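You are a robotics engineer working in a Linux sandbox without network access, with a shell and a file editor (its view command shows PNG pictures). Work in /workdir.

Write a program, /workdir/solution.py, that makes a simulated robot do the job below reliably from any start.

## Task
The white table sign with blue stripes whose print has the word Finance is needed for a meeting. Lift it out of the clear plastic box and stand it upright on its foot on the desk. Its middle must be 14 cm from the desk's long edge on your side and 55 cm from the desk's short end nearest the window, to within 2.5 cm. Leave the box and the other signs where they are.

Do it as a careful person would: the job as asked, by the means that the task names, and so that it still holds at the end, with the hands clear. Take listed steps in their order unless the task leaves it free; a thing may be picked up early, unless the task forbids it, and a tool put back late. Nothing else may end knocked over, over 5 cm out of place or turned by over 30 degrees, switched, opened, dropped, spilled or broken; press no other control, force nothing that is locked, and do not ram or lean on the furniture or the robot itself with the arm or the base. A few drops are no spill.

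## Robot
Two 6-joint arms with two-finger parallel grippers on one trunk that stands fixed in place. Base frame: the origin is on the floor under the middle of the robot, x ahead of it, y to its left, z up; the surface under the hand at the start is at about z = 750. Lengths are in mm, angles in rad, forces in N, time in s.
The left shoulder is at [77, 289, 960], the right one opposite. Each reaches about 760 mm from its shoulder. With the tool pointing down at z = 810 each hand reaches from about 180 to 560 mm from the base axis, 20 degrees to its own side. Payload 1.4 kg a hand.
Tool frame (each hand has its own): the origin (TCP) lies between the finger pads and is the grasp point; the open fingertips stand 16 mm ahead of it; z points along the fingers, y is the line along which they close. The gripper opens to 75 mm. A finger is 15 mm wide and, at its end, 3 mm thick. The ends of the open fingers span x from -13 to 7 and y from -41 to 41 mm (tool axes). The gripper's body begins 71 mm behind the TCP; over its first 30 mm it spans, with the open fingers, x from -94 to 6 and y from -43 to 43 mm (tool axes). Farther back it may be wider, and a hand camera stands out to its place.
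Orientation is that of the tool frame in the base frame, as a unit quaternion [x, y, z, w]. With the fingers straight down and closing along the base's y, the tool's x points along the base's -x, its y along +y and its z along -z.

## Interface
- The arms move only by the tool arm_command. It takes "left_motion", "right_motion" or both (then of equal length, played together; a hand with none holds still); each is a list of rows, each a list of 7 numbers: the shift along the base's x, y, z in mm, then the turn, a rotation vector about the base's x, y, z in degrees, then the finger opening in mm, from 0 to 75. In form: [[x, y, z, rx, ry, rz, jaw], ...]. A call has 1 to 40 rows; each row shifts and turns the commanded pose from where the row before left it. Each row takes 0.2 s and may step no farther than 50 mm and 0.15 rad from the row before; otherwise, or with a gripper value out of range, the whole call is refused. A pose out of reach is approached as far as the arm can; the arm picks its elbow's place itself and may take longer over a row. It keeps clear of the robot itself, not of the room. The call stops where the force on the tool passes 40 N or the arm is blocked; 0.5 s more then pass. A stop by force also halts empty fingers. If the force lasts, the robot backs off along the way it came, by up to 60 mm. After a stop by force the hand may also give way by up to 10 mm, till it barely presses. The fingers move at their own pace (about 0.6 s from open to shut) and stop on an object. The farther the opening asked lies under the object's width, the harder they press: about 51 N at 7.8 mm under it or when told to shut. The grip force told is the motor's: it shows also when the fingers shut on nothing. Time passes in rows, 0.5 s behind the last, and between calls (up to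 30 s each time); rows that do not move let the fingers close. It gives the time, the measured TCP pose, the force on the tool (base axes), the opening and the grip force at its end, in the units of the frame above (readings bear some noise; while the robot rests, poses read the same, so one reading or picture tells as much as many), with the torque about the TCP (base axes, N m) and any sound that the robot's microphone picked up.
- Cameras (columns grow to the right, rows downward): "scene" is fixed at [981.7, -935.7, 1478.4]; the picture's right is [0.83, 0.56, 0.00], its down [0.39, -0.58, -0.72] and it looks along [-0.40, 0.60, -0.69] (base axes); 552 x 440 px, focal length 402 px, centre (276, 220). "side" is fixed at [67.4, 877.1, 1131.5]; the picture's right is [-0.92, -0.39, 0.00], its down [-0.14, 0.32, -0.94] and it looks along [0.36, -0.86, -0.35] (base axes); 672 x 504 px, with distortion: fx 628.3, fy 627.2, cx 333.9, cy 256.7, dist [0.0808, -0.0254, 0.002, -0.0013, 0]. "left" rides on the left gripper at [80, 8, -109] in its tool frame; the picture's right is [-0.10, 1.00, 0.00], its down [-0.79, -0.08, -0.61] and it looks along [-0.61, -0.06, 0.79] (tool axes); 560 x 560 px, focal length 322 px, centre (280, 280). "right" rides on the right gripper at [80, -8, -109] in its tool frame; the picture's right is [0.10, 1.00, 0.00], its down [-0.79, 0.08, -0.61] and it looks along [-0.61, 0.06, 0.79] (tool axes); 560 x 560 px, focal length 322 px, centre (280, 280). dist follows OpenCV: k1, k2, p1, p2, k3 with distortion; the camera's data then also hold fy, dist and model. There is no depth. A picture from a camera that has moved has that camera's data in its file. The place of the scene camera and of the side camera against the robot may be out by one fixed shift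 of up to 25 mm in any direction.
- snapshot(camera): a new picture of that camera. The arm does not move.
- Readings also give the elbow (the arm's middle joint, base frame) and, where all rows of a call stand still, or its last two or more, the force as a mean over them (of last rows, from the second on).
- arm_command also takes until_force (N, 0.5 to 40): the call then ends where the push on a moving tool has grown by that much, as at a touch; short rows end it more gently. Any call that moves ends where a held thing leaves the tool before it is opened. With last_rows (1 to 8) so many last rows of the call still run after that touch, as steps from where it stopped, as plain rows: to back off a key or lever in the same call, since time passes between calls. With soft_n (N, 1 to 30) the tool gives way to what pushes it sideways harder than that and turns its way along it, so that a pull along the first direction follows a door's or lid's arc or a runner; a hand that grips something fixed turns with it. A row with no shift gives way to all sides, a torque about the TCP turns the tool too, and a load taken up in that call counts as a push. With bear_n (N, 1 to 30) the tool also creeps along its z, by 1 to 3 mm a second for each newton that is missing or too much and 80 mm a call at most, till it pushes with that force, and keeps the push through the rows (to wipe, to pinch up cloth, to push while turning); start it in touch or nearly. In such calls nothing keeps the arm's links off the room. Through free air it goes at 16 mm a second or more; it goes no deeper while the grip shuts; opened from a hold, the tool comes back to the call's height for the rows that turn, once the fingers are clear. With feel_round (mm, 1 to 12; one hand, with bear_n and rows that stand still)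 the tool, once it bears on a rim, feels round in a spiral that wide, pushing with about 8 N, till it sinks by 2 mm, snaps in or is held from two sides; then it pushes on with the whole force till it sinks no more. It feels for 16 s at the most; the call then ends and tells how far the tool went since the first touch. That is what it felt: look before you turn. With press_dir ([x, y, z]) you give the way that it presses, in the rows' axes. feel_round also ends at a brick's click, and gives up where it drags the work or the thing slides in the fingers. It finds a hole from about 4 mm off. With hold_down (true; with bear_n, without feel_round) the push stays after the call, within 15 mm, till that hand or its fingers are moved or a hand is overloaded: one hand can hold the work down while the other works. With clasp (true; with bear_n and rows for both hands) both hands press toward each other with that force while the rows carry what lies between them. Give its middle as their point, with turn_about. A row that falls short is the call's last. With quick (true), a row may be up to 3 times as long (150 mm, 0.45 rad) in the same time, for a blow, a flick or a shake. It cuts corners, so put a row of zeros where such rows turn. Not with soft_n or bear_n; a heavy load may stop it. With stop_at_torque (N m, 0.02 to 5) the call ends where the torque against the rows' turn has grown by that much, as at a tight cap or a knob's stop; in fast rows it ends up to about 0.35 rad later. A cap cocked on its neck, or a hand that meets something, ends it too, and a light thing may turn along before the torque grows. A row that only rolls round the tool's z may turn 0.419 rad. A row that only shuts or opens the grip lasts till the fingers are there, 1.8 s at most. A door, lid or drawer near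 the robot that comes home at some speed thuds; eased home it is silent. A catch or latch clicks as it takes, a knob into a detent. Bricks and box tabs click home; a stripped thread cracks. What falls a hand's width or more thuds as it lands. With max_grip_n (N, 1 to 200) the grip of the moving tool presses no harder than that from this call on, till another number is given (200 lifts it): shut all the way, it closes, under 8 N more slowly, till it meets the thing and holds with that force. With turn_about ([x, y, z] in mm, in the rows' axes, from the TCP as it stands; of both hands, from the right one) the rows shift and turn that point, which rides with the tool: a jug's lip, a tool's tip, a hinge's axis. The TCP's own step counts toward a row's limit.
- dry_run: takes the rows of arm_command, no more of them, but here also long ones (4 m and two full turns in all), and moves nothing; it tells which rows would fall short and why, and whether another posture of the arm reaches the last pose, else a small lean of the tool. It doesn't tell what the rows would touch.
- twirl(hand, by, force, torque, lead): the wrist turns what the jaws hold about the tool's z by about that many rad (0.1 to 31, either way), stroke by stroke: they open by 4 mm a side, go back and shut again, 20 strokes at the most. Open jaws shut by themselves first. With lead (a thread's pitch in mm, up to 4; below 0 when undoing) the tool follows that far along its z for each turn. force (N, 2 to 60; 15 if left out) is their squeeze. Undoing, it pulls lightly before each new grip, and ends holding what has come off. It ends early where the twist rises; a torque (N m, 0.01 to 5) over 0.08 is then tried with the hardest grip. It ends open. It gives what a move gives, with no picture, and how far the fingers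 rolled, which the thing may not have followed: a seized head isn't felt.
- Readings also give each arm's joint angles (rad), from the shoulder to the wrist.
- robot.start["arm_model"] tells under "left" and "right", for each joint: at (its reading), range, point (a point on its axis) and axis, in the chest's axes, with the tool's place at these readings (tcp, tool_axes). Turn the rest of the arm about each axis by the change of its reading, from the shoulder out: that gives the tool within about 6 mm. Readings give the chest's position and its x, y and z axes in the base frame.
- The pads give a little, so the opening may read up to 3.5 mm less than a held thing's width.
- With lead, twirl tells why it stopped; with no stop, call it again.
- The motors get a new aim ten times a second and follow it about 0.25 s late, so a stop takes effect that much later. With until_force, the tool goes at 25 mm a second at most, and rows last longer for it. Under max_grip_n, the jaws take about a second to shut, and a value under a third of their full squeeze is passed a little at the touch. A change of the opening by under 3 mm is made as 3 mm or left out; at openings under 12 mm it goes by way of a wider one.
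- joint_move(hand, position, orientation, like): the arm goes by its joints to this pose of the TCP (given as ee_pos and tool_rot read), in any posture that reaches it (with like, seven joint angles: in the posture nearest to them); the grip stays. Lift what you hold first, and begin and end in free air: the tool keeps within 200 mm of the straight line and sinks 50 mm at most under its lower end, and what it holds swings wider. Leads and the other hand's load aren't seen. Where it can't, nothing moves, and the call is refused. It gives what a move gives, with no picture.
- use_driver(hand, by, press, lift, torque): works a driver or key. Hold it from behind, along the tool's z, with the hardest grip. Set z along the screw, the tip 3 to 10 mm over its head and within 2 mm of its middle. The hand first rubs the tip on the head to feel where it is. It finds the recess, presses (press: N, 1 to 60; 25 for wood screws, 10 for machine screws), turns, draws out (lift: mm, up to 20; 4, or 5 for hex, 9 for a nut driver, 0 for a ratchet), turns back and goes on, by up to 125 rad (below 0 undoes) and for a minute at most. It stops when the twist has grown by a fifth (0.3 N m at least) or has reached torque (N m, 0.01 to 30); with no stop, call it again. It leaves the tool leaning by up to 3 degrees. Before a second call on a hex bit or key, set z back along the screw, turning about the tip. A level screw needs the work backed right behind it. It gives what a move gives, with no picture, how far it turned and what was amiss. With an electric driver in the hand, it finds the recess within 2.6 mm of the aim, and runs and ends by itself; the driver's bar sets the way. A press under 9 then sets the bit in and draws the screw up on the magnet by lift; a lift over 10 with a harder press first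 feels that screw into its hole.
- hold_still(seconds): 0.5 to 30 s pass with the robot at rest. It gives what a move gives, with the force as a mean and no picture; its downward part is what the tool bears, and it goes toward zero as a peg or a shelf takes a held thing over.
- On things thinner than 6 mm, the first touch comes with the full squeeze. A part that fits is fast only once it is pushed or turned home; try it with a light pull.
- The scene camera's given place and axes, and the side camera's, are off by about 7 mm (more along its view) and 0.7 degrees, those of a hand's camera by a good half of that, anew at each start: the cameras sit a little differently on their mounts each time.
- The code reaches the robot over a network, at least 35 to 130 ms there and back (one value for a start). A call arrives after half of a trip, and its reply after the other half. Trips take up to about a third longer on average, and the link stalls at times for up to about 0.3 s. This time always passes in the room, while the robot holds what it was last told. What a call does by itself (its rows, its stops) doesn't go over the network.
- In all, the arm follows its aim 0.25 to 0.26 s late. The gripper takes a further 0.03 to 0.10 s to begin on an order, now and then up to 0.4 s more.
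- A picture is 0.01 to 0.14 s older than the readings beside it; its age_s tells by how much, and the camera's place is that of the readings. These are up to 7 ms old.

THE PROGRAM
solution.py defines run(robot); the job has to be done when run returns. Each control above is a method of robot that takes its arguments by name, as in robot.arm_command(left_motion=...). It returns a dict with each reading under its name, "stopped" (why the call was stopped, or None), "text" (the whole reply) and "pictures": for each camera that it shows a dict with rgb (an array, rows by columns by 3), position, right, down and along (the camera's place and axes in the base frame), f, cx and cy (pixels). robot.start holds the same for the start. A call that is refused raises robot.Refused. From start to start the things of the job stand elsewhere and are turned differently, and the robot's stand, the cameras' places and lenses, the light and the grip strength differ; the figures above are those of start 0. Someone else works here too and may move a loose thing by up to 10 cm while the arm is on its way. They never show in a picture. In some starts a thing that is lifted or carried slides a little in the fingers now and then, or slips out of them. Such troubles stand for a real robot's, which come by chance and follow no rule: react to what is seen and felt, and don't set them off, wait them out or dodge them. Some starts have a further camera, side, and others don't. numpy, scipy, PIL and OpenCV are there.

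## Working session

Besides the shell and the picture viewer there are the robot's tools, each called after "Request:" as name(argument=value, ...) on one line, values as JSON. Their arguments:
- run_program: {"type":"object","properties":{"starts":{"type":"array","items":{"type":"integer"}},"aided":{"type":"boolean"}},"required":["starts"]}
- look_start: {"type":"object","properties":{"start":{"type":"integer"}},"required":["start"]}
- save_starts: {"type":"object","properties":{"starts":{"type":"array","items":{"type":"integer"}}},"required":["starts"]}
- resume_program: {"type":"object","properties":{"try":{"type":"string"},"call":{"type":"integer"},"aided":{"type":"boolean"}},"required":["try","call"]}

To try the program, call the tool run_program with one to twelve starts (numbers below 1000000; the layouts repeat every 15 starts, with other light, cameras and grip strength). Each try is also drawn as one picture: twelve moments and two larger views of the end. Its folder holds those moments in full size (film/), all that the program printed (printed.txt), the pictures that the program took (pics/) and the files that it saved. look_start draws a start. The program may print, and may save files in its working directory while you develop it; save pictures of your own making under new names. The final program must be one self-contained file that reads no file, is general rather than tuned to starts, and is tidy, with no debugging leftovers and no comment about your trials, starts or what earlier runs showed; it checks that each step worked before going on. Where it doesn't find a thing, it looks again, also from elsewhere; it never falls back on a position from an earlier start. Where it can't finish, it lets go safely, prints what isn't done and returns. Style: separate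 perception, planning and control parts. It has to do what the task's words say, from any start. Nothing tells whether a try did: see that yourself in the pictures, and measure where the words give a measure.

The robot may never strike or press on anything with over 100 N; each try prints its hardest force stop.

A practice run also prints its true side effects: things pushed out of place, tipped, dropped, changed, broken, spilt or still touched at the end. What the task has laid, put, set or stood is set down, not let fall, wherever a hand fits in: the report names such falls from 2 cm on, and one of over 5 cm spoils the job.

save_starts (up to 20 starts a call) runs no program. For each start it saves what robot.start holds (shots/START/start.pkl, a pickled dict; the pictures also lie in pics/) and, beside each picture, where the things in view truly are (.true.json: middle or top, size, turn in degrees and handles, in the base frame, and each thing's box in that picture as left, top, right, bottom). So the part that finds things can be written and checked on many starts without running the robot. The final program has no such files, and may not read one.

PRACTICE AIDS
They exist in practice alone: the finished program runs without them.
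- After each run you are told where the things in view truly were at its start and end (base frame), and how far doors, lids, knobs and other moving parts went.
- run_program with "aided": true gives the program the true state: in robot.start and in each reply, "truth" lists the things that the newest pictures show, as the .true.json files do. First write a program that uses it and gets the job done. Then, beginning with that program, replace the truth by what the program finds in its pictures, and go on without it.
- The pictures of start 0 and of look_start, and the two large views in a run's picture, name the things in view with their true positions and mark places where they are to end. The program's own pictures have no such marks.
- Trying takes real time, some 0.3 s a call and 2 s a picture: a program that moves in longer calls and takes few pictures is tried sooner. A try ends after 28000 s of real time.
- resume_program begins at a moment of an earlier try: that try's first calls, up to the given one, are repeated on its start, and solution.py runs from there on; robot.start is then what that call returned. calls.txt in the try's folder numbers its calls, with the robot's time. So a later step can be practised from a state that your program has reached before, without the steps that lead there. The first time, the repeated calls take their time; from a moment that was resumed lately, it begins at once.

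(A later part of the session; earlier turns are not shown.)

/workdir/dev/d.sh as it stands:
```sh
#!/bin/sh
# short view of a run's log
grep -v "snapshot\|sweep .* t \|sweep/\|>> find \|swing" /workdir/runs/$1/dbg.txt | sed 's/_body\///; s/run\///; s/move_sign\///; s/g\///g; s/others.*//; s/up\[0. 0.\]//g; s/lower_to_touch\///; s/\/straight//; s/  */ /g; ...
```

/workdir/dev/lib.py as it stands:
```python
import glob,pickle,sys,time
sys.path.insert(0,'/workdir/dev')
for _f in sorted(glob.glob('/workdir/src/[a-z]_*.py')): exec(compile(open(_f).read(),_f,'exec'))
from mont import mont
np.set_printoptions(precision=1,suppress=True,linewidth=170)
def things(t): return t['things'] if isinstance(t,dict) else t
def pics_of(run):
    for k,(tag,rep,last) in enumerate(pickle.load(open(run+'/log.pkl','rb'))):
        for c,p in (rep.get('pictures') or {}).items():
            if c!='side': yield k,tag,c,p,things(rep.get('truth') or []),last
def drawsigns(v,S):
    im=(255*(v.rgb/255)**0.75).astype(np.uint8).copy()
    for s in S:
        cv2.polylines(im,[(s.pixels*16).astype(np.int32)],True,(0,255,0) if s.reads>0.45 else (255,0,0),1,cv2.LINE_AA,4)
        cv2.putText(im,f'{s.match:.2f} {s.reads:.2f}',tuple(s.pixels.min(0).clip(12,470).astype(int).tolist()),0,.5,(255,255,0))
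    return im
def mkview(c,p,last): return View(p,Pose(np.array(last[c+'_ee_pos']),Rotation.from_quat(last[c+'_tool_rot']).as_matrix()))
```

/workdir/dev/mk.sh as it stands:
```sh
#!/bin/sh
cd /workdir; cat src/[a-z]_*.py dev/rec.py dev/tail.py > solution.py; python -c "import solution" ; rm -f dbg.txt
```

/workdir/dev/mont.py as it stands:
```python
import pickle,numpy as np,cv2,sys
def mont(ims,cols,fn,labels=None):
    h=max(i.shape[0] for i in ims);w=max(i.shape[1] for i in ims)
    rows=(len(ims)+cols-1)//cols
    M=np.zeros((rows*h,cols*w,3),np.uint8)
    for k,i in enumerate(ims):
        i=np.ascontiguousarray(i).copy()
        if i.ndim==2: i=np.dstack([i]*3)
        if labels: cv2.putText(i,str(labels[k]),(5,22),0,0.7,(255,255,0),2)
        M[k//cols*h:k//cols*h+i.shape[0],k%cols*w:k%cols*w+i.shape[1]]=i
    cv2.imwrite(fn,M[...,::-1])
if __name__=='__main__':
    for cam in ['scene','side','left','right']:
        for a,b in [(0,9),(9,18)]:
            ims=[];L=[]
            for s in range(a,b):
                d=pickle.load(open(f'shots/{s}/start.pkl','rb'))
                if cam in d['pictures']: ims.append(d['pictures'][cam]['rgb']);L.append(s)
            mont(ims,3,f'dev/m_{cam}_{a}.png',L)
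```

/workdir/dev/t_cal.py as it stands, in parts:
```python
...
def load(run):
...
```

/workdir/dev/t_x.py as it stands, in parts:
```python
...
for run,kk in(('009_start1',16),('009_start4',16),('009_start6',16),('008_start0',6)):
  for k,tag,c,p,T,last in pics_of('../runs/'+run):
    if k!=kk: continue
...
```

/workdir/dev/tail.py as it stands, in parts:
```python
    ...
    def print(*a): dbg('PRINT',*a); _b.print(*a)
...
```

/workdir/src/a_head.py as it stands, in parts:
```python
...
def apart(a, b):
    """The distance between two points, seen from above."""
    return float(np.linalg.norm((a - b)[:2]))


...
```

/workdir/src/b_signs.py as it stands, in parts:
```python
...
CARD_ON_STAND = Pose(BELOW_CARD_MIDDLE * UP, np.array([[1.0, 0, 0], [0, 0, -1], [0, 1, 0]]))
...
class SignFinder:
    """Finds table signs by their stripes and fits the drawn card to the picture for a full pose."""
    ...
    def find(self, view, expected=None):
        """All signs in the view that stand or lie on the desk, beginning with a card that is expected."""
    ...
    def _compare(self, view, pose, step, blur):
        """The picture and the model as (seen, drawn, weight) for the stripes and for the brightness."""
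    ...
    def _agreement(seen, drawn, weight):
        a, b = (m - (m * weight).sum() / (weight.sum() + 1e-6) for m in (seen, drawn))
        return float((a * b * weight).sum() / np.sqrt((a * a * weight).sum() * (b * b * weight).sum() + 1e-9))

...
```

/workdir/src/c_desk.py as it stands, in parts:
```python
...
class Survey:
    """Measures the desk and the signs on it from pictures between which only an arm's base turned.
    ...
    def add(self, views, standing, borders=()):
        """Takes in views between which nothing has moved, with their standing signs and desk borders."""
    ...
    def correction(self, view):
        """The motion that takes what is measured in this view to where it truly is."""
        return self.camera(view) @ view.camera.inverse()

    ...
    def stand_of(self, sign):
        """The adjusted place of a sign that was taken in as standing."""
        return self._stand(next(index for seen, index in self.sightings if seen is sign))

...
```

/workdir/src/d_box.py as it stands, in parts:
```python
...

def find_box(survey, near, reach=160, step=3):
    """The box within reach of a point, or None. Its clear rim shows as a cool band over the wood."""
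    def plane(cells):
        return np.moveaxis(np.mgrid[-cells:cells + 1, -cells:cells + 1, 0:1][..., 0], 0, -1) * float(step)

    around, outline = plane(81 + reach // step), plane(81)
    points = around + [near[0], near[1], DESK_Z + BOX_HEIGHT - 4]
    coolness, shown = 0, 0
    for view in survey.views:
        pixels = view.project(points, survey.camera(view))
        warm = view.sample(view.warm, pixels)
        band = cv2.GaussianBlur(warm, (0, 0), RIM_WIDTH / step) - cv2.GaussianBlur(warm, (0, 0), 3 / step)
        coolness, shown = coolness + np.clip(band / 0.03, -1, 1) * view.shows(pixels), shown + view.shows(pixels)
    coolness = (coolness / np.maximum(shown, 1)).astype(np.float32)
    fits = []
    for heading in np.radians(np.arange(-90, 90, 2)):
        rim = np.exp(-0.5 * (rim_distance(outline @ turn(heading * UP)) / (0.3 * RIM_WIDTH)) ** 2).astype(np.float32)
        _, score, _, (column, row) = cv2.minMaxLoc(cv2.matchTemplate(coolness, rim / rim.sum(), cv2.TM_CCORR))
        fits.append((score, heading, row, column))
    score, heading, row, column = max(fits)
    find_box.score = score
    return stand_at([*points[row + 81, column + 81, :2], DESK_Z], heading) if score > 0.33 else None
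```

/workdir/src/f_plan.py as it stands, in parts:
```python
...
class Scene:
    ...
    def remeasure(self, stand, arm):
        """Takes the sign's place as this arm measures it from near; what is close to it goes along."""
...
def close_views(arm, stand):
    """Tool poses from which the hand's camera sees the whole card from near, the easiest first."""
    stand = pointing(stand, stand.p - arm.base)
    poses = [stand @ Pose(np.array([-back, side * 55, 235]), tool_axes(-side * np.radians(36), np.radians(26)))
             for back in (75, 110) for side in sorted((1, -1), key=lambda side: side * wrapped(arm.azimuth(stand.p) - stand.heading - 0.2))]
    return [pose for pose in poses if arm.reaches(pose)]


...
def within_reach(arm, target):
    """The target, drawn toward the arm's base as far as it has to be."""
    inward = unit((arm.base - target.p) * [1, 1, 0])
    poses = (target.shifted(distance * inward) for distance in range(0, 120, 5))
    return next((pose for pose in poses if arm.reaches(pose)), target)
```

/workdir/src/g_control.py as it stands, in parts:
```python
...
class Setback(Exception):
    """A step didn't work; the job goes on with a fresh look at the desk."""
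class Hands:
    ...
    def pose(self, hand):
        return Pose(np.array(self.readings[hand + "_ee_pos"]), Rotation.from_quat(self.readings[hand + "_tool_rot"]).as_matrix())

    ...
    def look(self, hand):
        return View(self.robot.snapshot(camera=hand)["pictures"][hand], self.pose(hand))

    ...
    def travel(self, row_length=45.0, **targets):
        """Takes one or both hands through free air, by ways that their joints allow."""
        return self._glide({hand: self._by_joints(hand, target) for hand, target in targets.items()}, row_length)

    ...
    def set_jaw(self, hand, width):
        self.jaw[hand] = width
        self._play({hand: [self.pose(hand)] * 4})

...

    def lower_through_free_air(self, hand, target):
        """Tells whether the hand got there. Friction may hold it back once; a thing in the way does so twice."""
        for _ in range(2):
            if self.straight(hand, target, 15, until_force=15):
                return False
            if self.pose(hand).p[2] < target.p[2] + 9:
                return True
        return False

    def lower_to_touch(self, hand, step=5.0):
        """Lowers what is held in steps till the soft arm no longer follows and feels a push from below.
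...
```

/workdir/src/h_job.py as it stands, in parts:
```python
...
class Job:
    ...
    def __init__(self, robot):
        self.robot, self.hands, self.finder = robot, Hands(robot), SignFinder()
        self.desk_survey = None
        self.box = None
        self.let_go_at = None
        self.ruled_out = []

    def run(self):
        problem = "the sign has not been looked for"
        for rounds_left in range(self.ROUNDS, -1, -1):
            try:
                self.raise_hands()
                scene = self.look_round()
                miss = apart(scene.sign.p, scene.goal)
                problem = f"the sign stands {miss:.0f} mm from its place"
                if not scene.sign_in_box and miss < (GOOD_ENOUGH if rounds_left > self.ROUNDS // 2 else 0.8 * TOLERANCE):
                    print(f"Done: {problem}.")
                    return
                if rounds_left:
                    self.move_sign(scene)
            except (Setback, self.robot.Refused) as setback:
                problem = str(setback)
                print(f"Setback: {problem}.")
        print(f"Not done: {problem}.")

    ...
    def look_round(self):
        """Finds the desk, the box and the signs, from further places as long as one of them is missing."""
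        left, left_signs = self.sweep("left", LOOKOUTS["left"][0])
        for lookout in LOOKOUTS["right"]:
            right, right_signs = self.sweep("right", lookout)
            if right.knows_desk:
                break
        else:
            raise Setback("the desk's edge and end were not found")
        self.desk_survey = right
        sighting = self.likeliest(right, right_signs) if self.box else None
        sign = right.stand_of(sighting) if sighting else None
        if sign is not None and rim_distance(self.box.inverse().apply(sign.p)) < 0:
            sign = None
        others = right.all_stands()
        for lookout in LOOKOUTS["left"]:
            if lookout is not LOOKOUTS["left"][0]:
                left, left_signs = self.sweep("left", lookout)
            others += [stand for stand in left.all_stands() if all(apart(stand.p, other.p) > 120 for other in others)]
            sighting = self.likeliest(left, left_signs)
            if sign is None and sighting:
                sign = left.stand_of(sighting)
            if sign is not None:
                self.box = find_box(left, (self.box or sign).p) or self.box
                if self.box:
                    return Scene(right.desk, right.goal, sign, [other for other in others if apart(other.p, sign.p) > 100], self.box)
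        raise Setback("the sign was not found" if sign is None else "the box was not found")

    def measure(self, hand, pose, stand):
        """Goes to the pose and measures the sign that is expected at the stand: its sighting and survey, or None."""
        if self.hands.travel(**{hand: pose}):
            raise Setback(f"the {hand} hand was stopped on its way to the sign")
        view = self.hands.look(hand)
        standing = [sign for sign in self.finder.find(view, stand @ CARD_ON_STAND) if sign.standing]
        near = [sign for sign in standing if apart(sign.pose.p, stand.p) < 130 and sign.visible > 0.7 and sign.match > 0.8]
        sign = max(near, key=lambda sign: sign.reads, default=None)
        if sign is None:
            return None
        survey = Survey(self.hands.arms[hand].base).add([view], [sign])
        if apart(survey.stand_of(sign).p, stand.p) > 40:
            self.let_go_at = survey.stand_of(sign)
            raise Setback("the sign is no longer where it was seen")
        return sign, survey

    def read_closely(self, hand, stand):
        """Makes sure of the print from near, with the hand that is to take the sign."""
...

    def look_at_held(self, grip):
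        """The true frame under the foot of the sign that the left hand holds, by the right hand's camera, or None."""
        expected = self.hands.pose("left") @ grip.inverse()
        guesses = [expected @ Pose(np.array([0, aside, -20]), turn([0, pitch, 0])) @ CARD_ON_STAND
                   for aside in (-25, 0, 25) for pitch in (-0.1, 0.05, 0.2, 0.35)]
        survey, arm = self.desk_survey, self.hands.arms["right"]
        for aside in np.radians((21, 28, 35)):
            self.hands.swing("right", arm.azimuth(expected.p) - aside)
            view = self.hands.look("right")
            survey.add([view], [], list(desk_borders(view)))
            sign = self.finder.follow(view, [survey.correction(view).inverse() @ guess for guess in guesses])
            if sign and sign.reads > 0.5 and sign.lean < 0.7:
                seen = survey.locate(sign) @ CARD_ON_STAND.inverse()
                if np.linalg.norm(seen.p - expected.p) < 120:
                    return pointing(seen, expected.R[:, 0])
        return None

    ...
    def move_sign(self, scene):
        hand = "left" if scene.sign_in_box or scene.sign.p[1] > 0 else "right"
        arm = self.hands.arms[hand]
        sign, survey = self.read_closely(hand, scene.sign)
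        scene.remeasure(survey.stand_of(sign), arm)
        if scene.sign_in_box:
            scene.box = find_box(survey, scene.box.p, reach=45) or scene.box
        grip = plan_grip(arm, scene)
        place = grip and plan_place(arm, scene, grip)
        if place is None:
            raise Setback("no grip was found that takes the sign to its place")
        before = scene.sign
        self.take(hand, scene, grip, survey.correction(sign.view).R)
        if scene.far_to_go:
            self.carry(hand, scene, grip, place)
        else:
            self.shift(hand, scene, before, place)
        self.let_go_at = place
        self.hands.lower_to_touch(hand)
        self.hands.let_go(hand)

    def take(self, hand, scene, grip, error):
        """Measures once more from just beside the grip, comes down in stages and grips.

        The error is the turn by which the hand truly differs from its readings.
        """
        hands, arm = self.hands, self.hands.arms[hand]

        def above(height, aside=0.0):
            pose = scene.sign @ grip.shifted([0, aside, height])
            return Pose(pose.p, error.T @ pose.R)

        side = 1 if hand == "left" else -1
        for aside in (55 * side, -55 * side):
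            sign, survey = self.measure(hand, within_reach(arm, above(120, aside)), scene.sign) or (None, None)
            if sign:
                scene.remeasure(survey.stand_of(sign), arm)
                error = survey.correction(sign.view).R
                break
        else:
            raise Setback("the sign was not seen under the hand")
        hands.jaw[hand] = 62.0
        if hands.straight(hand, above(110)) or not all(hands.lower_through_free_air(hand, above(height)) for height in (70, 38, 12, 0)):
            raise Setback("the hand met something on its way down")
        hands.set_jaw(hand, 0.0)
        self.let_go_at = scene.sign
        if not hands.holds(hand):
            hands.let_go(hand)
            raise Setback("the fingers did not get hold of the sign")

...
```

Request:
run_program(starts=[20,21,22,23,24,25,26,27,28,29,30,33], aided=true)

```text
start 20: the program ran to its end; ended at 91 s after 63 calls; force stops 0; side effects: none; picture: runs/013_start20/film.png
truly, at the start (base frame, mm): table sign middle [570.0, 130.0, 808.0], turned 0.0 degrees; right desk top [540.0, -130.0, 750.0], turned -90.0 degrees; left latch of the clear box middle [567.0, 340.0, 860.0], turned to 158.0 degrees (shut 0.0, open 158.0); right latch of the clear box middle [571.0, -76.0, 860.0], turned to 158.0 degrees (shut 0.0, open 158.0); table sign middle [650.0, 650.0, 804.0], turned -76.0 degrees; clear storage box middle [569.0, 132.0, 822.0], turned -89.0 degrees; table sign middle [446.0, -511.0, 804.0], turned 174.0 degrees
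truly, at the end (base frame, mm): table sign middle [389.0, -206.0, 804.0], turned -38.0 degrees; right desk top [540.0, -130.0, 750.0], turned -90.0 degrees; left latch of the clear box middle [567.0, 340.0, 860.0], turned to 158.0 degrees (shut 0.0, open 158.0); clear storage box middle [569.0, 132.0, 822.0], turned -89.0 degrees; table sign middle [446.0, -511.0, 804.0], turned 174.0 degrees; right latch of the clear box middle [571.0, -76.0, 860.0], turned to 158.0 degrees (shut 0.0, open 158.0)
truly, parts that move: left latch of the clear box turns from 0 (shut) to 158 (open) degrees: 158 at the start, 158 to 158 on the way, 158 at the end; right latch of the clear box turns from 0 (shut) to 158 (open) degrees: 158 at the start, 158 to 158 on the way, 158 at the end; right cable flap turns from 0 (shut) to 100 (open) degrees: -0 at the start, -0 to -0 on the way, -0 at the end
Done: the sign stands 3 mm from its place.

start 21: the program ran to its end; ended at 90 s after 59 calls; force stops 0; side effects: none; picture: runs/013_start21/film.png
truly, at the start (base frame, mm): table sign middle [520.0, 212.0, 808.0], turned 0.0 degrees; right desk top [490.0, -180.0, 750.0], turned -90.0 degrees; left latch of the clear box middle [517.0, 422.0, 860.0], turned to 158.0 degrees (shut 0.0, open 158.0); right latch of the clear box middle [521.0, 6.0, 860.0], turned to 158.0 degrees (shut 0.0, open 158.0); table sign middle [600.0, 600.0, 804.0], turned -76.0 degrees; table sign middle [396.0, -429.0, 804.0], turned 174.0 degrees; clear storage box middle [519.0, 214.0, 822.0], turned -89.0 degrees
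truly, at the end (base frame, mm): table sign middle [341.0, -253.0, 804.0], turned -42.0 degrees; right desk top [490.0, -180.0, 750.0], turned -90.0 degrees; clear storage box middle [519.0, 214.0, 822.0], turned -89.0 degrees; left latch of the clear box middle [517.0, 422.0, 860.0], turned to 158.0 degrees (shut 0.0, open 158.0); table sign middle [396.0, -429.0, 804.0], turned 174.0 degrees; right latch of the clear box middle [521.0, 6.0, 860.0], turned to 158.0 degrees (shut 0.0, open 158.0)
truly, parts that move: left latch of the clear box turns from 0 (shut) to 158 (open) degrees: 158 at the start, 158 to 158 on the way, 158 at the end; right latch of the clear box turns from 0 (shut) to 158 (open) degrees: 158 at the start, 158 to 158 on the way, 158 at the end
Done: the sign stands 7 mm from its place.

start 22: the program ran to its end; ended at 89 s after 59 calls; force stops 0; side effects: none; picture: runs/013_start22/film.png
truly, at the start (base frame, mm): table sign middle [522.0, 219.0, 808.0], turned 0.0 degrees; right desk top [540.0, -80.0, 750.0], turned -90.0 degrees; right latch of the clear box middle [523.0, 13.0, 860.0], turned to 158.0 degrees (shut 0.0, open 158.0); left latch of the clear box middle [519.0, 429.0, 860.0], turned to 158.0 degrees (shut 0.0, open 158.0); table sign middle [398.0, -421.0, 804.0], turned 174.0 degrees; table sign middle [713.0, -230.0, 804.0], turned -67.0 degrees; clear storage box middle [521.0, 221.0, 822.0], turned -89.0 degrees
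truly, at the end (base frame, mm): table sign middle [393.0, -152.0, 804.0], turned -43.0 degrees; right desk top [540.0, -80.0, 750.0], turned -90.0 degrees; clear storage box middle [521.0, 221.0, 822.0], turned -89.0 degrees; left latch of the clear box middle [519.0, 429.0, 860.0], turned to 158.0 degrees (shut 0.0, open 158.0); table sign middle [398.0, -421.0, 804.0], turned 174.0 degrees; right latch of the clear box middle [523.0, 13.0, 860.0], turned to 158.0 degrees (shut 0.0, open 158.0)
truly, parts that move: right latch of the clear box turns from 0 (shut) to 158 (open) degrees: 158 at the start, 158 to 158 on the way, 158 at the end; left latch of the clear box turns from 0 (shut) to 158 (open) degrees: 158 at the start, 158 to 158 on the way, 158 at the end; right cable flap turns from 0 (shut) to 100 (open) degrees: -0 at the start, -0 to -0 on the way, -0 at the end
Done: the sign stands 2 mm from its place.

start 23: the program ran to its end; ended at 91 s after 61 calls; force stops 0; side effects: none; picture: runs/013_start23/film.png
truly, at the start (base frame, mm): table sign middle [570.0, 236.0, 808.0], turned 0.0 degrees; right desk top [540.0, -130.0, 750.0], turned -90.0 degrees; right latch of the clear box middle [571.0, 30.0, 860.0], turned to 158.0 degrees (shut 0.0, open 158.0); left latch of the clear box middle [567.0, 446.0, 860.0], turned to 158.0 degrees (shut 0.0, open 158.0); table sign middle [446.0, -405.0, 804.0], turned 174.0 degrees; clear storage box middle [569.0, 238.0, 822.0], turned -89.0 degrees
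truly, at the end (base frame, mm): table sign middle [394.0, -204.0, 804.0], turned -50.0 degrees; right desk top [540.0, -130.0, 750.0], turned -90.0 degrees; clear storage box middle [569.0, 238.0, 822.0], turned -89.0 degrees; left latch of the clear box middle [567.0, 446.0, 860.0], turned to 158.0 degrees (shut 0.0, open 158.0); right latch of the clear box middle [571.0, 30.0, 860.0], turned to 158.0 degrees (shut 0.0, open 158.0); table sign middle [446.0, -405.0, 804.0], turned 174.0 degrees
truly, parts that move: right latch of the clear box turns from 0 (shut) to 158 (open) degrees: 158 at the start, 158 to 158 on the way, 158 at the end; left latch of the clear box turns from 0 (shut) to 158 (open) degrees: 158 at the start, 158 to 158 on the way, 158 at the end
Done: the sign stands 3 mm from its place.

start 24: the program ran to its end; ended at 89 s after 62 calls; force stops 0; side effects: none; picture: runs/013_start24/film.png
truly, at the start (base frame, mm): table sign middle [520.0, 338.0, 808.0], turned 0.0 degrees; right desk top [490.0, -80.0, 750.0], turned -90.0 degrees; left latch of the clear box middle [517.0, 548.0, 860.0], turned to 158.0 degrees (shut 0.0, open 158.0); right latch of the clear box middle [521.0, 132.0, 860.0], turned to 158.0 degrees (shut 0.0, open 158.0); table sign middle [396.0, -303.0, 804.0], turned 174.0 degrees; clear storage box middle [519.0, 340.0, 822.0], turned -89.0 degrees
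truly, at the end (base frame, mm): table sign middle [340.0, -148.0, 804.0], turned -23.0 degrees; right desk top [490.0, -80.0, 750.0], turned -90.0 degrees; right latch of the clear box middle [521.0, 132.0, 860.0], turned to 158.0 degrees (shut 0.0, open 158.0); clear storage box middle [519.0, 340.0, 822.0], turned -89.0 degrees; table sign middle [396.0, -303.0, 804.0], turned 174.0 degrees; left latch of the clear box middle [517.0, 548.0, 860.0], turned to 158.0 degrees (shut 0.0, open 158.0)
truly, parts that move: left latch of the clear box turns from 0 (shut) to 158 (open) degrees: 158 at the start, 158 to 158 on the way, 158 at the end; right latch of the clear box turns from 0 (shut) to 158 (open) degrees: 158 at the start, 158 to 158 on the way, 158 at the end
Done: the sign stands 3 mm from its place.

start 25: the program ran to its end; ended at 87 s after 59 calls; force stops 0; side effects: none; picture: runs/013_start25/film.png
truly, at the start (base frame, mm): table sign middle [520.0, 71.0, 808.0], turned 0.0 degrees; right desk top [490.0, -180.0, 750.0], turned -90.0 degrees; left latch of the clear box middle [517.0, 281.0, 860.0], turned to 158.0 degrees (shut 0.0, open 158.0); right latch of the clear box middle [521.0, -135.0, 860.0], turned to 158.0 degrees (shut 0.0, open 158.0); table sign middle [600.0, 600.0, 804.0], turned -76.0 degrees; table sign middle [396.0, -570.0, 804.0], turned 174.0 degrees; clear storage box middle [519.0, 73.0, 822.0], turned -89.0 degrees
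truly, at the end (base frame, mm): table sign middle [336.0, -253.0, 804.0], turned -37.0 degrees; right desk top [490.0, -180.0, 750.0], turned -90.0 degrees; left latch of the clear box middle [517.0, 281.0, 860.0], turned to 158.0 degrees (shut 0.0, open 158.0); clear storage box middle [519.0, 73.0, 822.0], turned -89.0 degrees; table sign middle [396.0, -570.0, 804.0], turned 174.0 degrees; right latch of the clear box middle [521.0, -135.0, 860.0], turned to 158.0 degrees (shut 0.0, open 158.0)
truly, parts that move: left latch of the clear box turns from 0 (shut) to 158 (open) degrees: 158 at the start, 158 to 158 on the way, 158 at the end; right latch of the clear box turns from 0 (shut) to 158 (open) degrees: 158 at the start, 158 to 158 on the way, 158 at the end; right cable flap turns from 0 (shut) to 100 (open) degrees: -0 at the start, -0 to -0 on the way, -0 at the end
Done: the sign stands 2 mm from its place.

start 26: the program ran to its end; ended at 91 s after 61 calls; force stops 0; side effects: none; picture: runs/013_start26/film.png
truly, at the start (base frame, mm): table sign middle [520.0, 93.0, 808.0], turned 0.0 degrees; right desk top [490.0, -130.0, 750.0], turned -90.0 degrees; right latch of the clear box middle [521.0, -113.0, 860.0], turned to 158.0 degrees (shut 0.0, open 158.0); left latch of the clear box middle [517.0, 303.0, 860.0], turned to 158.0 degrees (shut 0.0, open 158.0); clear storage box middle [519.0, 95.0, 822.0], turned -89.0 degrees; table sign middle [600.0, 650.0, 804.0], turned -76.0 degrees
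truly, at the end (base frame, mm): table sign middle [339.0, -201.0, 804.0], turned -36.0 degrees; right desk top [490.0, -130.0, 750.0], turned -90.0 degrees; left latch of the clear box middle [517.0, 303.0, 860.0], turned to 158.0 degrees (shut 0.0, open 158.0); clear storage box middle [519.0, 95.0, 822.0], turned -89.0 degrees; table sign middle [396.0, -548.0, 804.0], turned 174.0 degrees; right latch of the clear box middle [521.0, -113.0, 860.0], turned to 158.0 degrees (shut 0.0, open 158.0)
truly, parts that move: right latch of the clear box turns from 0 (shut) to 158 (open) degrees: 158 at the start, 158 to 158 on the way, 158 at the end; left latch of the clear box turns from 0 (shut) to 158 (open) degrees: 158 at the start, 158 to 158 on the way, 158 at the end; right cable flap turns from 0 (shut) to 100 (open) degrees: -0 at the start, -0 to -0 on the way, -0 at the end
Done: the sign stands 3 mm from its place.

start 27: the program ran to its end; ended at 91 s after 61 calls; force stops 0; side effects: none; picture: runs/013_start27/film.png
truly, at the start (base frame, mm): table sign middle [570.0, 183.0, 808.0], turned 0.0 degrees; right desk top [540.0, -80.0, 750.0], turned -90.0 degrees; left latch of the clear box middle [567.0, 393.0, 860.0], turned to 158.0 degrees (shut 0.0, open 158.0); right latch of the clear box middle [571.0, -23.0, 860.0], turned to 158.0 degrees (shut 0.0, open 158.0)
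truly, at the end (base frame, mm): table sign middle [387.0, -155.0, 804.0], turned -39.0 degrees; right desk top [540.0, -80.0, 750.0], turned -90.0 degrees; clear storage box middle [569.0, 185.0, 822.0], turned -89.0 degrees; left latch of the clear box middle [567.0, 393.0, 860.0], turned to 158.0 degrees (shut 0.0, open 158.0); table sign middle [446.0, -458.0, 804.0], turned 174.0 degrees; right latch of the clear box middle [571.0, -23.0, 860.0], turned to 158.0 degrees (shut 0.0, open 158.0)
truly, parts that move: left latch of the clear box turns from 0 (shut) to 158 (open) degrees: 158 at the start, 158 to 158 on the way, 158 at the end; right latch of the clear box turns from 0 (shut) to 158 (open) degrees: 158 at the start, 158 to 158 on the way, 158 at the end; right cable flap turns from 0 (shut) to 100 (open) degrees: -0 at the start, -0 to -0 on the way, -0 at the end
Done: the sign stands 2 mm from its place.

start 28: the program ran to its end; ended at 89 s after 59 calls; force stops 0; side effects: none; picture: runs/013_start28/film.png
truly, at the start (base frame, mm): table sign middle [570.0, 195.0, 808.0], turned 0.0 degrees; right desk top [540.0, -180.0, 750.0], turned -90.0 degrees; right latch of the clear box middle [571.0, -11.0, 860.0], turned to 158.0 degrees (shut 0.0, open 158.0); table sign middle [446.0, -446.0, 804.0], turned 174.0 degrees; left latch of the clear box middle [567.0, 405.0, 860.0], turned to 158.0 degrees (shut 0.0, open 158.0); clear storage box middle [569.0, 197.0, 822.0], turned -89.0 degrees; table sign middle [761.0, -254.0, 804.0], turned -67.0 degrees
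truly, at the end (base frame, mm): table sign middle [392.0, -254.0, 804.0], turned -48.0 degrees; right desk top [540.0, -180.0, 750.0], turned -90.0 degrees; clear storage box middle [569.0, 197.0, 822.0], turned -89.0 degrees; left latch of the clear box middle [567.0, 405.0, 860.0], turned to 158.0 degrees (shut 0.0, open 158.0); table sign middle [446.0, -446.0, 804.0], turned 174.0 degrees; right latch of the clear box middle [571.0, -11.0, 860.0], turned to 158.0 degrees (shut 0.0, open 158.0)
truly, parts that move: right latch of the clear box turns from 0 (shut) to 158 (open) degrees: 158 at the start, 158 to 158 on the way, 158 at the end; left latch of the clear box turns from 0 (shut) to 158 (open) degrees: 158 at the start, 158 to 158 on the way, 158 at the end
Done: the sign stands 2 mm from its place.

start 29: the program ran to its end; ended at 97 s after 62 calls; force stops 0; side effects: none; picture: runs/013_start29/film.png
truly, at the start (base frame, mm): table sign middle [620.0, 215.0, 808.0], turned 0.0 degrees; right desk top [590.0, -180.0, 750.0], turned -90.0 degrees; left latch of the clear box middle [617.0, 425.0, 860.0], turned to 158.0 degrees (shut 0.0, open 158.0); right latch of the clear box middle [621.0, 9.0, 860.0], turned to 158.0 degrees (shut 0.0, open 158.0); table sign middle [496.0, -426.0, 804.0], turned 174.0 degrees; table sign middle [700.0, 600.0, 804.0], turned -76.0 degrees; clear storage box middle [619.0, 217.0, 822.0], turned -89.0 degrees
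truly, at the end (base frame, mm): table sign middle [443.0, -250.0, 804.0], turned -48.0 degrees; right desk top [590.0, -180.0, 750.0], turned -90.0 degrees; clear storage box middle [619.0, 217.0, 822.0], turned -89.0 degrees; left latch of the clear box middle [617.0, 425.0, 860.0], turned to 158.0 degrees (shut 0.0, open 158.0); right latch of the clear box middle [621.0, 9.0, 860.0], turned to 158.0 degrees (shut 0.0, open 158.0); table sign middle [496.0, -426.0, 804.0], turned 174.0 degrees
truly, parts that move: left latch of the clear box turns from 0 (shut) to 158 (open) degrees: 158 at the start, 158 to 158 on the way, 158 at the end; right latch of the clear box turns from 0 (shut) to 158 (open) degrees: 158 at the start, 158 to 158 on the way, 158 at the end
Done: the sign stands 2 mm from its place.

start 30: the program ran to its end; ended at 94 s after 61 calls; force stops 0; side effects: none; picture: runs/013_start30/film.png
truly, at the start (base frame, mm): table sign middle [570.0, 72.0, 808.0], turned 0.0 degrees; right desk top [540.0, -130.0, 750.0], turned -90.0 degrees; clear storage box middle [569.0, 74.0, 822.0], turned -89.0 degrees; left latch of the clear box middle [567.0, 282.0, 860.0], turned to 158.0 degrees (shut 0.0, open 158.0); right latch of the clear box middle [571.0, -134.0, 860.0], turned to 158.0 degrees (shut 0.0, open 158.0)
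truly, at the end (base frame, mm): table sign middle [398.0, -202.0, 804.0], turned -28.0 degrees; right desk top [540.0, -130.0, 750.0], turned -90.0 degrees; left latch of the clear box middle [567.0, 282.0, 860.0], turned to 158.0 degrees (shut 0.0, open 158.0); clear storage box middle [569.0, 74.0, 822.0], turned -89.0 degrees; table sign middle [446.0, -569.0, 804.0], turned 174.0 degrees
truly, parts that move: left latch of the clear box turns from 0 (shut) to 158 (open) degrees: 158 at the start, 158 to 158 on the way, 158 at the end; right latch of the clear box turns from 0 (shut) to 158 (open) degrees: 158 at the start, 158 to 158 on the way, 158 at the end; right cable flap turns from 0 (shut) to 100 (open) degrees: -0 at the start, -0 to -0 on the way, -0 at the end
Done: the sign stands 9 mm from its place.

start 33: the program ran to its end; ended at 161 s after 109 calls; force stops 0; side effects: none; picture: runs/013_start33/film.png
truly, at the start (base frame, mm): table sign middle [520.0, 326.0, 808.0], turned 0.0 degrees; right desk top [490.0, -80.0, 750.0], turned -90.0 degrees; left latch of the clear box middle [517.0, 536.0, 860.0], turned to 158.0 degrees (shut 0.0, open 158.0); right latch of the clear box middle [521.0, 120.0, 860.0], turned to 158.0 degrees (shut 0.0, open 158.0); table sign middle [396.0, -315.0, 804.0], turned 174.0 degrees; clear storage box middle [519.0, 328.0, 822.0], turned -89.0 degrees; table sign middle [600.0, 700.0, 804.0], turned -76.0 degrees
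truly, at the end (base frame, mm): table sign middle [360.0, -208.0, 804.0], turned -34.0 degrees; right desk top [490.0, -80.0, 750.0], turned -90.0 degrees; right latch of the clear box middle [521.0, 120.0, 860.0], turned to 158.0 degrees (shut 0.0, open 158.0); clear storage box middle [519.0, 328.0, 822.0], turned -89.0 degrees; table sign middle [396.0, -315.0, 804.0], turned 174.0 degrees; left latch of the clear box middle [517.0, 536.0, 860.0], turned to 158.0 degrees (shut 0.0, open 158.0)
truly, parts that move: left latch of the clear box turns from 0 (shut) to 158 (open) degrees: 158 at the start, 158 to 158 on the way, 158 at the end; right latch of the clear box turns from 0 (shut) to 158 (open) degrees: 158 at the start, 158 to 158 on the way, 158 at the end
Setback: the sign slipped out of the fingers.
Setback: the sign is no longer where it was seen.
Setback: the sign is no longer where it was seen.
Setback: the sign is no longer where it was seen.
Not done: the sign stands 60 mm from its place.
```

```bash
cd /workdir; python dev/sum.py 013; echo; dev/d.sh 013_start33 190 | sed 's/lower_through_free_air//' | tail -n +17 | head -n 40
```

```text
013_start20  g60/49/25 dz2 5t4f35 -0t1f231 2t1f249 16t8f231 17t7f121 22t7f4 17t1f11 rel[-1. -6.] | seen[-1. -2.]
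013_start21  g60/49/25 dz1 34t3f11 31t0f195 31t0f231 42t6f210 43t6f89 39t1f34 38t0f12 rel[ 1. -3.] | seen[3. 6.]
013_start22  g55/55/15 dz-3 4t3f40 0t1f227 1t1f260 0t8f213 8t3f136 5t0f45 6t0f16 rel[ 3. -2.] | seen[ 2. -1.]
013_start23  g60/52/20 dz-6 5t3f42 -4t2f228 11t4f235 -1t3f272 1t3f146 6t1f42 5t0f17 rel[ 4. -4.] | seen[ 3. -0.]
013_start24  g60/58/10 dz-5 42t1f8 42t0f185 44t2f210 33t16f187 44t3f101 45t2f32 45t0f10 rel[0. 2.] | seen[2. 2.]
013_start25  g65/52/25 dz-2 5t3f38 0t1f228 -0t1f261 4t0f254 4t0f138 5t0f46 5t0f17 rel[-4. -3.] | seen[-2.  0.]
013_start26  g55/52/20 dz1 28t2f18 28t1f201 30t2f217 34t4f218 36t4f103 35t1f30 34t0f12 rel[-1. -1.] | seen[2. 2.]
013_start27  g55/52/20 dz-1 3t3f38 -1t1f220 3t3f246 12t8f234 12t7f125 14t5f21 11t1f1 rel[-3. -5.] | seen[ 1. -2.]
013_start28  g65/49/30 dz3 5t4f36 0t1f226 0t0f261 6t2f245 7t2f135 6t1f50 6t0f17 rel[ 2. -4.] | seen[1. 2.]
013_start29  g65/52/35 dz4 6t4f25 1t1f226 1t1f263 11t3f236 13t3f117 9t1f50 8t1f24 rel[3. 0.] | seen[1. 2.]
013_start30  g65/49/30 dz3 6t4f30 -1t2f229 2t1f251 5t1f255 5t0f141 7t0f34 5t1f25 rel[ 8. -2.] | seen[8. 2.]
013_start33  g60/58/10 dz-6 4t3f41 0t1f225 3t1f253 262t0f0 rel[ 20. -58.] SETBACK: THE SIGN SLIPPED OUT OF THE FINGERS. | seen[ 22. -56.] g-0/58/0 SETBACK: THE SIGN IS NO LONGER WHERE IT WAS SEEN. | seen[ 22. -56.] g-0/58/0 SETBACK: THE SIGN IS NO LONGER WHERE IT WAS SEEN. | seen[ 22. -55.] g-0/58/0 SETBACK: THE SIGN IS NO LONGER WHERE IT WAS SEEN. | seen[ 22. -56.] NOT DONE: THE SIGN STANDS 60 MM FROM ITS PLACE.

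 26 take/set_jaw l t 35.8 n 3 d [0. 0. 0.] at [456.5 329.9 801.8] F [-0.8, 0.0, 4.7] w 3.9 | S [519. 329. 808.] y-1 t0 foot754
 27 carry l t 37.4 n 5 d [0. 0. 64.8] at [446.8 327.2 848.3] F [-0.5, 0.6, -3.8] w 3.5 | S [510. 326. 850.] y0 t3 foot791
 28 carry l t 40.4 n 12 d [9.7 2.7 169.5] at [459.5 329.5 1025.3] F [-3.5, -0.8, -3.6] w 3.5 | S [522. 327. 1031.] y0 t1 foot975
 29 carry/travel l t 41.5 n 3 d [-37.9 -2.2 32.5] at [426. 328.4 1054.4] F [7.1, -0.1, 2.1] w 3.5 | S [488. 325. 1058.] y0 t1 foot1003
 30 carry/travel l t 47.0 n 24 d [-116.1 -465.7 -3.1] at [314.5 -131. 1059.4] F [1.3, -0.6, -0.2] w 0.0 stopped in row 22 (left hand): the held thing left the tool; the commanded pose is now
 31 carry/check_hold/let_go/set_jaw l t 48.6 n 3 d [0. 0. 0.] at [314.5 -131. 1057.1] F [-0.3, -0.5, -0.8] w 55.4 | S [360. -208. 804.] y-34 t0 foot750
 32 carry/check_hold/let_go l t 49.8 n 7 d [-31.7 40.4 85.8] at [304.9 -117.9 1096.9] F [-0.6, 1.0, -0.9] w 55.4 REACH | S [360. -208. 804.] y-34 t0 foot750
PRINT Setback: the sign slipped out of the fingers.
 >> find_box [640.5 312.7 750. ] h-8 0.35
 >> look_round goal [337.6 -152.9 750. ] sign [359.1 -208.5 751.3] h-34 box [640.5 312.7 750. ] h-8 
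 47 read_closely/measure/travel r t 74.9 n 13 d [78.8 267.3 -55.2] at [265.1 -215.4 986.6] F [-0.6, 0.1, -1.0] w 0.0 | S [360. -208. 804.] y-34 t0 foot750
 >> measure [360. -209.4 749.9] h-34 err [-0.5 0.8 0. ] m0.88 r0.78
 >> plan_grip off -0 depth 58 tilt 0
 >> plan_place [338.4 -153.8 750. ] h-23 
 49 take/measure/travel r t 78.6 n 10 d [64.5 -39.8 -67.2] at [327.2 -254.7 917.7] F [-5.0, 1.7, -2.1] w 0.0 | S [360. -208. 804.] y-34 t0 foot750
 >> measure ? True
 51 take/measure/travel r t 81.1 n 5 d [63.2 91.2 1.7] at [391.5 -165.7 921.2] F [-3.6, -1.9, -1.0] w 0.0 | S [360. -208. 804.] y-34 t0 foot750
PRINT Setback: the sign is no longer where it was seen.
 53 raise_hands r t 84.0 n 5 d [-37.1 -15. 98.8] at [353.4 -178.5 1014.9] F [-0.3, -0.6, -2.1] w 0.0 | S [360. -208. 804.] y-34 t0 foot750
 >> find_box [523.5 330.7 750. ] h-4 0.45
 >> look_round goal [338.2 -153. 750. ] sign [359.7 -208.5 750.9] h-34 box [523.5 330.7 750. ] h-4 
 68 read_closely/measure/travel r t 105.6 n 13 d [80.8 266.3 -57.1] at [266.8 -213.2 987.3] F [3.0, 0.3, 1.2] w 0.0 | S [360. -208. 804.] y-34 t0 foot750
 >> measure [359.9 -209.4 749.9] h-34 err [-0.3 0.9 -0. ] m0.87 r0.79
 >> plan_grip off -0 depth 58 tilt 0
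 >> plan_place [338.5 -153.9 750. ] h-23 
 70 take/measure/travel r t 109.2 n 10 d [62.6 -42. -67.9] at [328. -256. 917.5] F [-2.3, 0.2, -1.0] w 0.0 | S [360. -208. 804.] y-34 t0 foot750
 >> measure ? True
 72 take/measure/travel r t 111.6 n 5 d [62.3 92.4 1.9] at [390.8 -164.5 921.8] F [-3.8, -1.9, -1.5] w 0.0 | S [360. -208. 804.] y-34 t0 foot750
PRINT Setback: the sign is no longer where it was seen.
 74 raise_hands r t 114.1 n 5 d [-32.4 -13.3 98.2] at [361.3 -175.2 1014.3] F [-0.4, -0.3, -3.0] w 0.0 | S [360. -208. 804.] y-34 t0 foot750
 >> find_box [523.5 321.7 750. ] h0 0.72
 >> look_round goal [338.1 -153.1 750. ] sign [359.9 -208.5 751. ] h-34 box [523.5 321.7 750. ] h0 
 89 read_closely/measure/travel r t 136.1 n 13 d [85.2 269.6 -57.9] at [269.9 -212.1 985.9] F [2.8, 0.0, 1.7] w 0.0 | S [360. -208. 804.] y-34 t0 foot750
 >> measure [359.9 -209.2 749.9] h-34 err [-0.3 0.9 0. ] m0.87 r0.78
 >> plan_grip off -0 depth 58 tilt 0
 >> plan_place [338.1 -153.8 750. ] h-23 
 91 take/measure/travel r t 139.7 n 10 d [59.5 -42.9 -66.5] at [328.8 -254.1 919.7] F [-4.2, 1.1, -1.1] w 0.0 | S [360. -208. 804.] y-34 t0 foot750
 >> measure ? True
 93 take/measure/travel r t 141.9 n 5 d [61.5 90.7 -0.3] at [391.1 -165.5 919.1] F [-3.8, -1.0, -0.9] w 0.0 | S [360. -208. 804.] y-34 t0 foot750
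PRINT Setback: the sign is no longer where it was seen.
```

```bash
cd /workdir; grep ">> find " runs/013_start33/dbg.txt | tail -n 9 | cut -c1-260; ls runs/013_start33/pics | grep png | tr '\n' ' '
```

```text
    >> find [[ 359.3 -209.3  806. ] l1 m0.78 r0.79 v1.0 a12959] [[ 722.3 -124.   803. ] l3 m0.95 r0.26 v0.8 a14080]
    >> find [[ 395.6 -313.4  809. ] l1 m0.87 r0.30 v0.9 a20932] [[ 709.2 -120.5  810.3] l1 m0.91 r0.27 v0.8 a13145] [[ 359.9 -207.5  807.5] l1 m0.65 r0.71 v0.9 a10776]
    >> find [[ 342.7 -171.9  774.8] l5 m0.96 r0.75 v0.6 a5661]
    >> find [[ 357.7 -194.2  799.7] l5 m0.94 r0.62 v0.9 a4121]
    >> find [[ 365.3 -205.4  805.2] l1 m0.85 r0.75 v1.0 a6591] [[ 717.2 -118.2  809.8] l1 m0.89 r0.27 v0.9 a5187] [[ 576.4 1055.2  815. ] l1 m0.88 r0.10 v0.9 a1378]
    >> find [[ 362.7 -209.7  807.6] l1 m0.91 r0.76 v1.0 a7269]
    >> find [[ 359.8 -212.5  807.3] l0 m0.92 r0.78 v0.9 a12332] [[ 712.2 -126.4  805.6] l1 m0.91 r0.30 v1.0 a5506]
    >> find [[ 359.5 -212.   801.9] l2 m0.93 r0.80 v0.4 a25175]
    >> find 
000_left.png 000_right.png 000_scene.png 000_side.png 005_left.png 007_left.png 010_right.png 012_right.png 014_right.png 017_right.png 019_right.png 022_left.png 024_left.png 043_left.png 045_left.png 048_right.png 050_right.png 052_right.png 055_right.png 057_right.png 060_right.png 062_right.png 065_right.png 068_left.png 071_left.png 074_right.png 076_right.png 078_right.png 081_right.png 083_right.png 086_right.png 088_right.png 091_right.png 094_left.png 097_left.png 099_right.png 102_right.png 104_right.png 106_right.png 108_right.png 111_right.png 113_right.png 115_right.png 119_left.png 121_left.png 124_right.png 126_right.png 128_right.png 130_right.png 132_right.png 
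```

```bash
cd /workdir/dev; cat > t_v2.py <<'E'
from lib import *
F=SignFinder();ims=[];Lb=[]
for a in sys.argv[1:]:
    run,kk=a.split(':');kk=list(map(int,kk.split(',')))
    for k,tag,c,p,T,last in pics_of(glob.glob('../runs/'+run)[0]):
        if k not in kk: continue
        v=mkview(c,p,last);S=[s for s in F.find(v) if s.match>.6]
        ims.append(drawsigns(v,S)[:400]);Lb.append(f'{run}:{k}')
        print(k,*[(s.pose.p,round(np.degrees(s.lean)),[round(F._agreement(*l),2) for l in F._compare(v,s.pose,1,.8)[0]]) for s in S])
mont(ims,3,'v.png',Lb)
E
python t_v2.py 013_start33:48,50,52 013_start24:18,20 013_start29:20
```

```text
48 (array([ 362.4, -207.9,  808.4]), 1, [0.88, 0.94]) (array([ 476.1, -184.7,  790.7]), 105, [0.66, 0.62])
50 (array([ 359.3, -209.3,  806.3]), 1, [0.78, 0.93]) (array([ 721.6, -123.9,  803.4]), 3, [0.99, 0.95])
52 (array([ 395.7, -313.2,  809. ]), 1, [0.96, 0.88]) (array([ 709. , -120.2,  810.5]), 1, [0.97, 0.9])
18 (array([533.6, 335.9, 817.3]), 4, [0.96, 0.96]) (array([ 779.3, -208.9,  801.6]), 1, [0.89, 0.91])
20 (array([531.1, 337.4, 810.7]), 4, [0.78, 0.94])
20 (array([625.5, 211.2, 818.1]), 2, [0.91, 0.89])
```

View /workdir/dev/v.png

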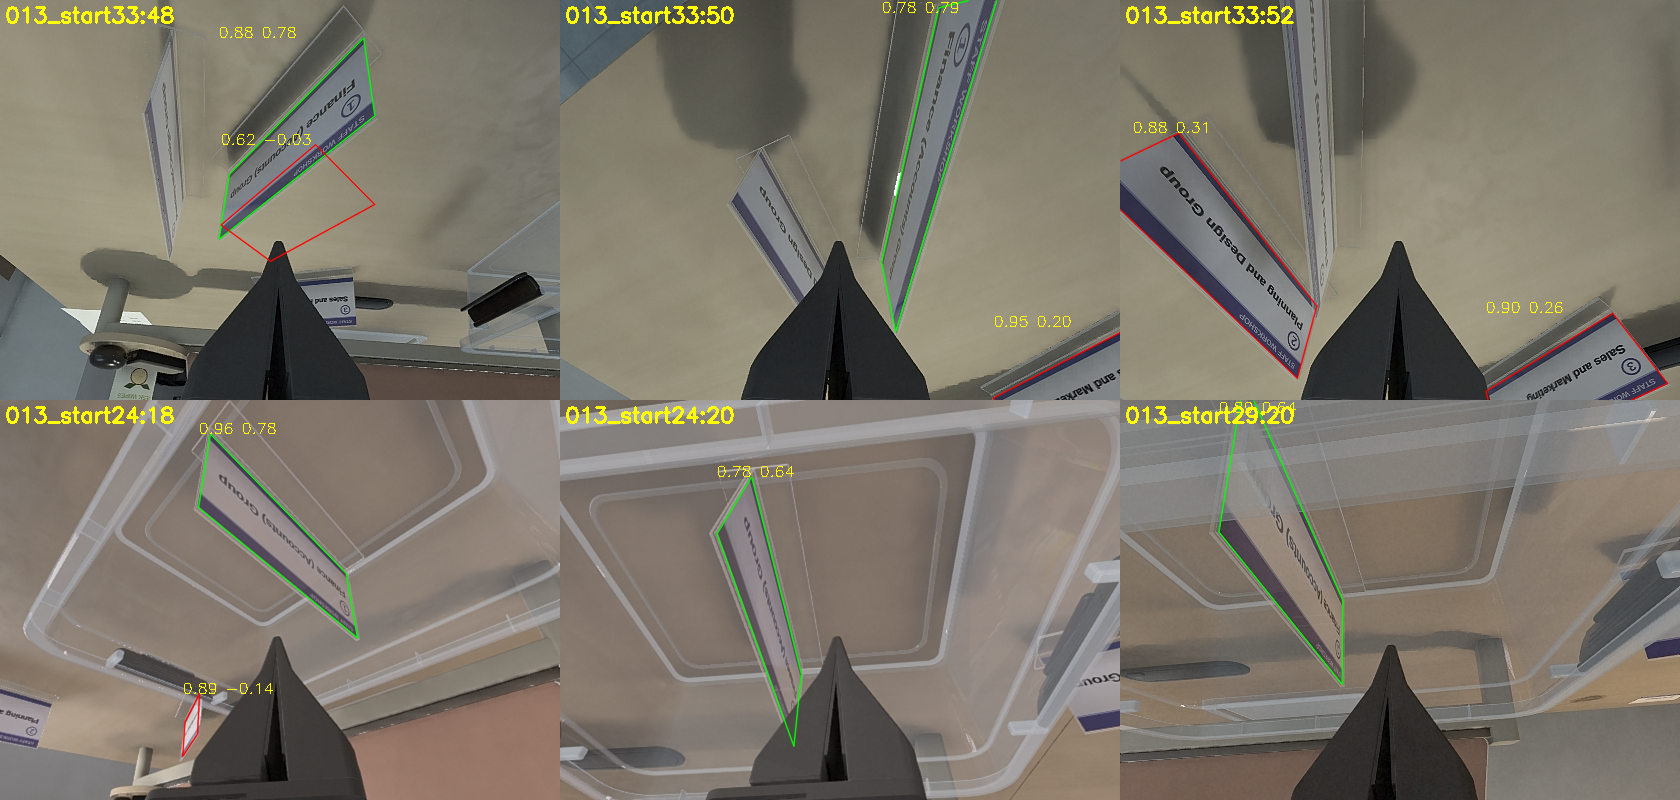

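```bash
cd /workdir; python - <<'E'
s=open('src/h_job.py').read()
old=s[s.index("    def measure("):s.index("    def look_at_held(")]
new='''    def measure(self, hand, poses, stand):
        """Reads and measures the sign from the first of the poses that shows it; gives the sighting and its survey."""
        for pose in poses:
            if self.hands.travel(**{hand: pose}):
                raise Setback(f"the {hand} hand was stopped on its way to the sign")
            view = self.hands.look(hand)
            signs = [sign for sign in self.finder.find(view, stand @ CARD_ON_STAND) if sign.standing]
            sign = max((sign for sign in signs if sign.wanted), key=lambda sign: sign.merit, default=None)
            if sign:
                survey = Survey(self.hands.arms[hand].base).add([view], [sign])
                if apart(survey.stand_of(sign).p, stand.p) > 40:
                    self.last_place = survey.stand_of(sign)
                    raise Setback("the sign is no longer where it was seen")
                return sign, survey
            if any(apart(sign.pose.p, stand.p) < 40 and sign.match > 0.88 and sign.visible > 0.8 and sign.reads < 0.45 for sign in signs):
                self.ruled_out.append(stand.p)
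                raise Setback("the sign that was looked at is another one")
        raise Setback("the sign could not be read from near")

'''
s=s.replace(old,new).replace("let_go_at","last_place")
s=s.replace("sign, survey = self.read_closely(hand, scene.sign)","sign, survey = self.measure(hand, close_views(arm, scene.sign)[:3], scene.sign)")
old=s[s.index("        side = 1 if hand == \"left\" else -1"):s.index("        hands.jaw[hand] = 62.0")]
new='''        side = 1 if hand == "left" else -1
        sign, survey = self.measure(hand, [within_reach(arm, above(120, side * aside)) for aside in (60, -75, 90)], scene.sign)
        scene.remeasure(survey.stand_of(sign), arm)
        error = survey.correction(sign.view).R
'''
s=s.replace(old,new)
s=s.replace("find_box(survey, scene.box.p, reach=45) or scene.box","find_box(survey, scene.box.p, 45, 0.33) or scene.box")
s=s.replace("self.box = find_box(left, (self.box or sign).p) or self.box","self.box = find_box(left, (self.box or sign).p, 160, 0.6 if self.box else 0.42) or self.box")
s=s.replace("if not scene.sign_in_box and miss <","if self.set_down and miss <")
s=s.replace("        self.last_place = None\n","        self.last_place = None\n        self.set_down = False\n")
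s=s.replace('''        self.hands.lower_to_touch(hand)
''','''        self.set_down = self.hands.lower_to_touch(hand)
''')
s=s.replace('''        hands.set_jaw(hand, 0.0)
        self.last_place = scene.sign
''','''        hands.set_jaw(hand, 0.0)
        self.last_place, self.set_down = scene.sign, False
''')
open('src/h_job.py','w').write(s)
s=open('src/d_box.py').read()
s=s.replace("def find_box(survey, near, reach=160, step=3):","def find_box(survey, near, reach, least_score, step=3):").replace("score > 0.33","score > least_score")
open('src/d_box.py','w').write(s)
s=open('dev/tail.py').read()
open('dev/tail.py','w').write(s)
E
dev/mk.sh; python - <<'E'
import pickle,numpy as np
st=pickle.load(open('/workdir/shots/0/start.pkl','rb'));print(st['arm_model']['left']['range'])
E
```

```text
[[-2.58309, 3.01942], [-1.53589, 2.05949], [0.0, 0.0], [0.03491, 3.05433], [-1.53589, 1.53589], [0.03491, 3.10669], [-2.05949, 2.05949]]
```

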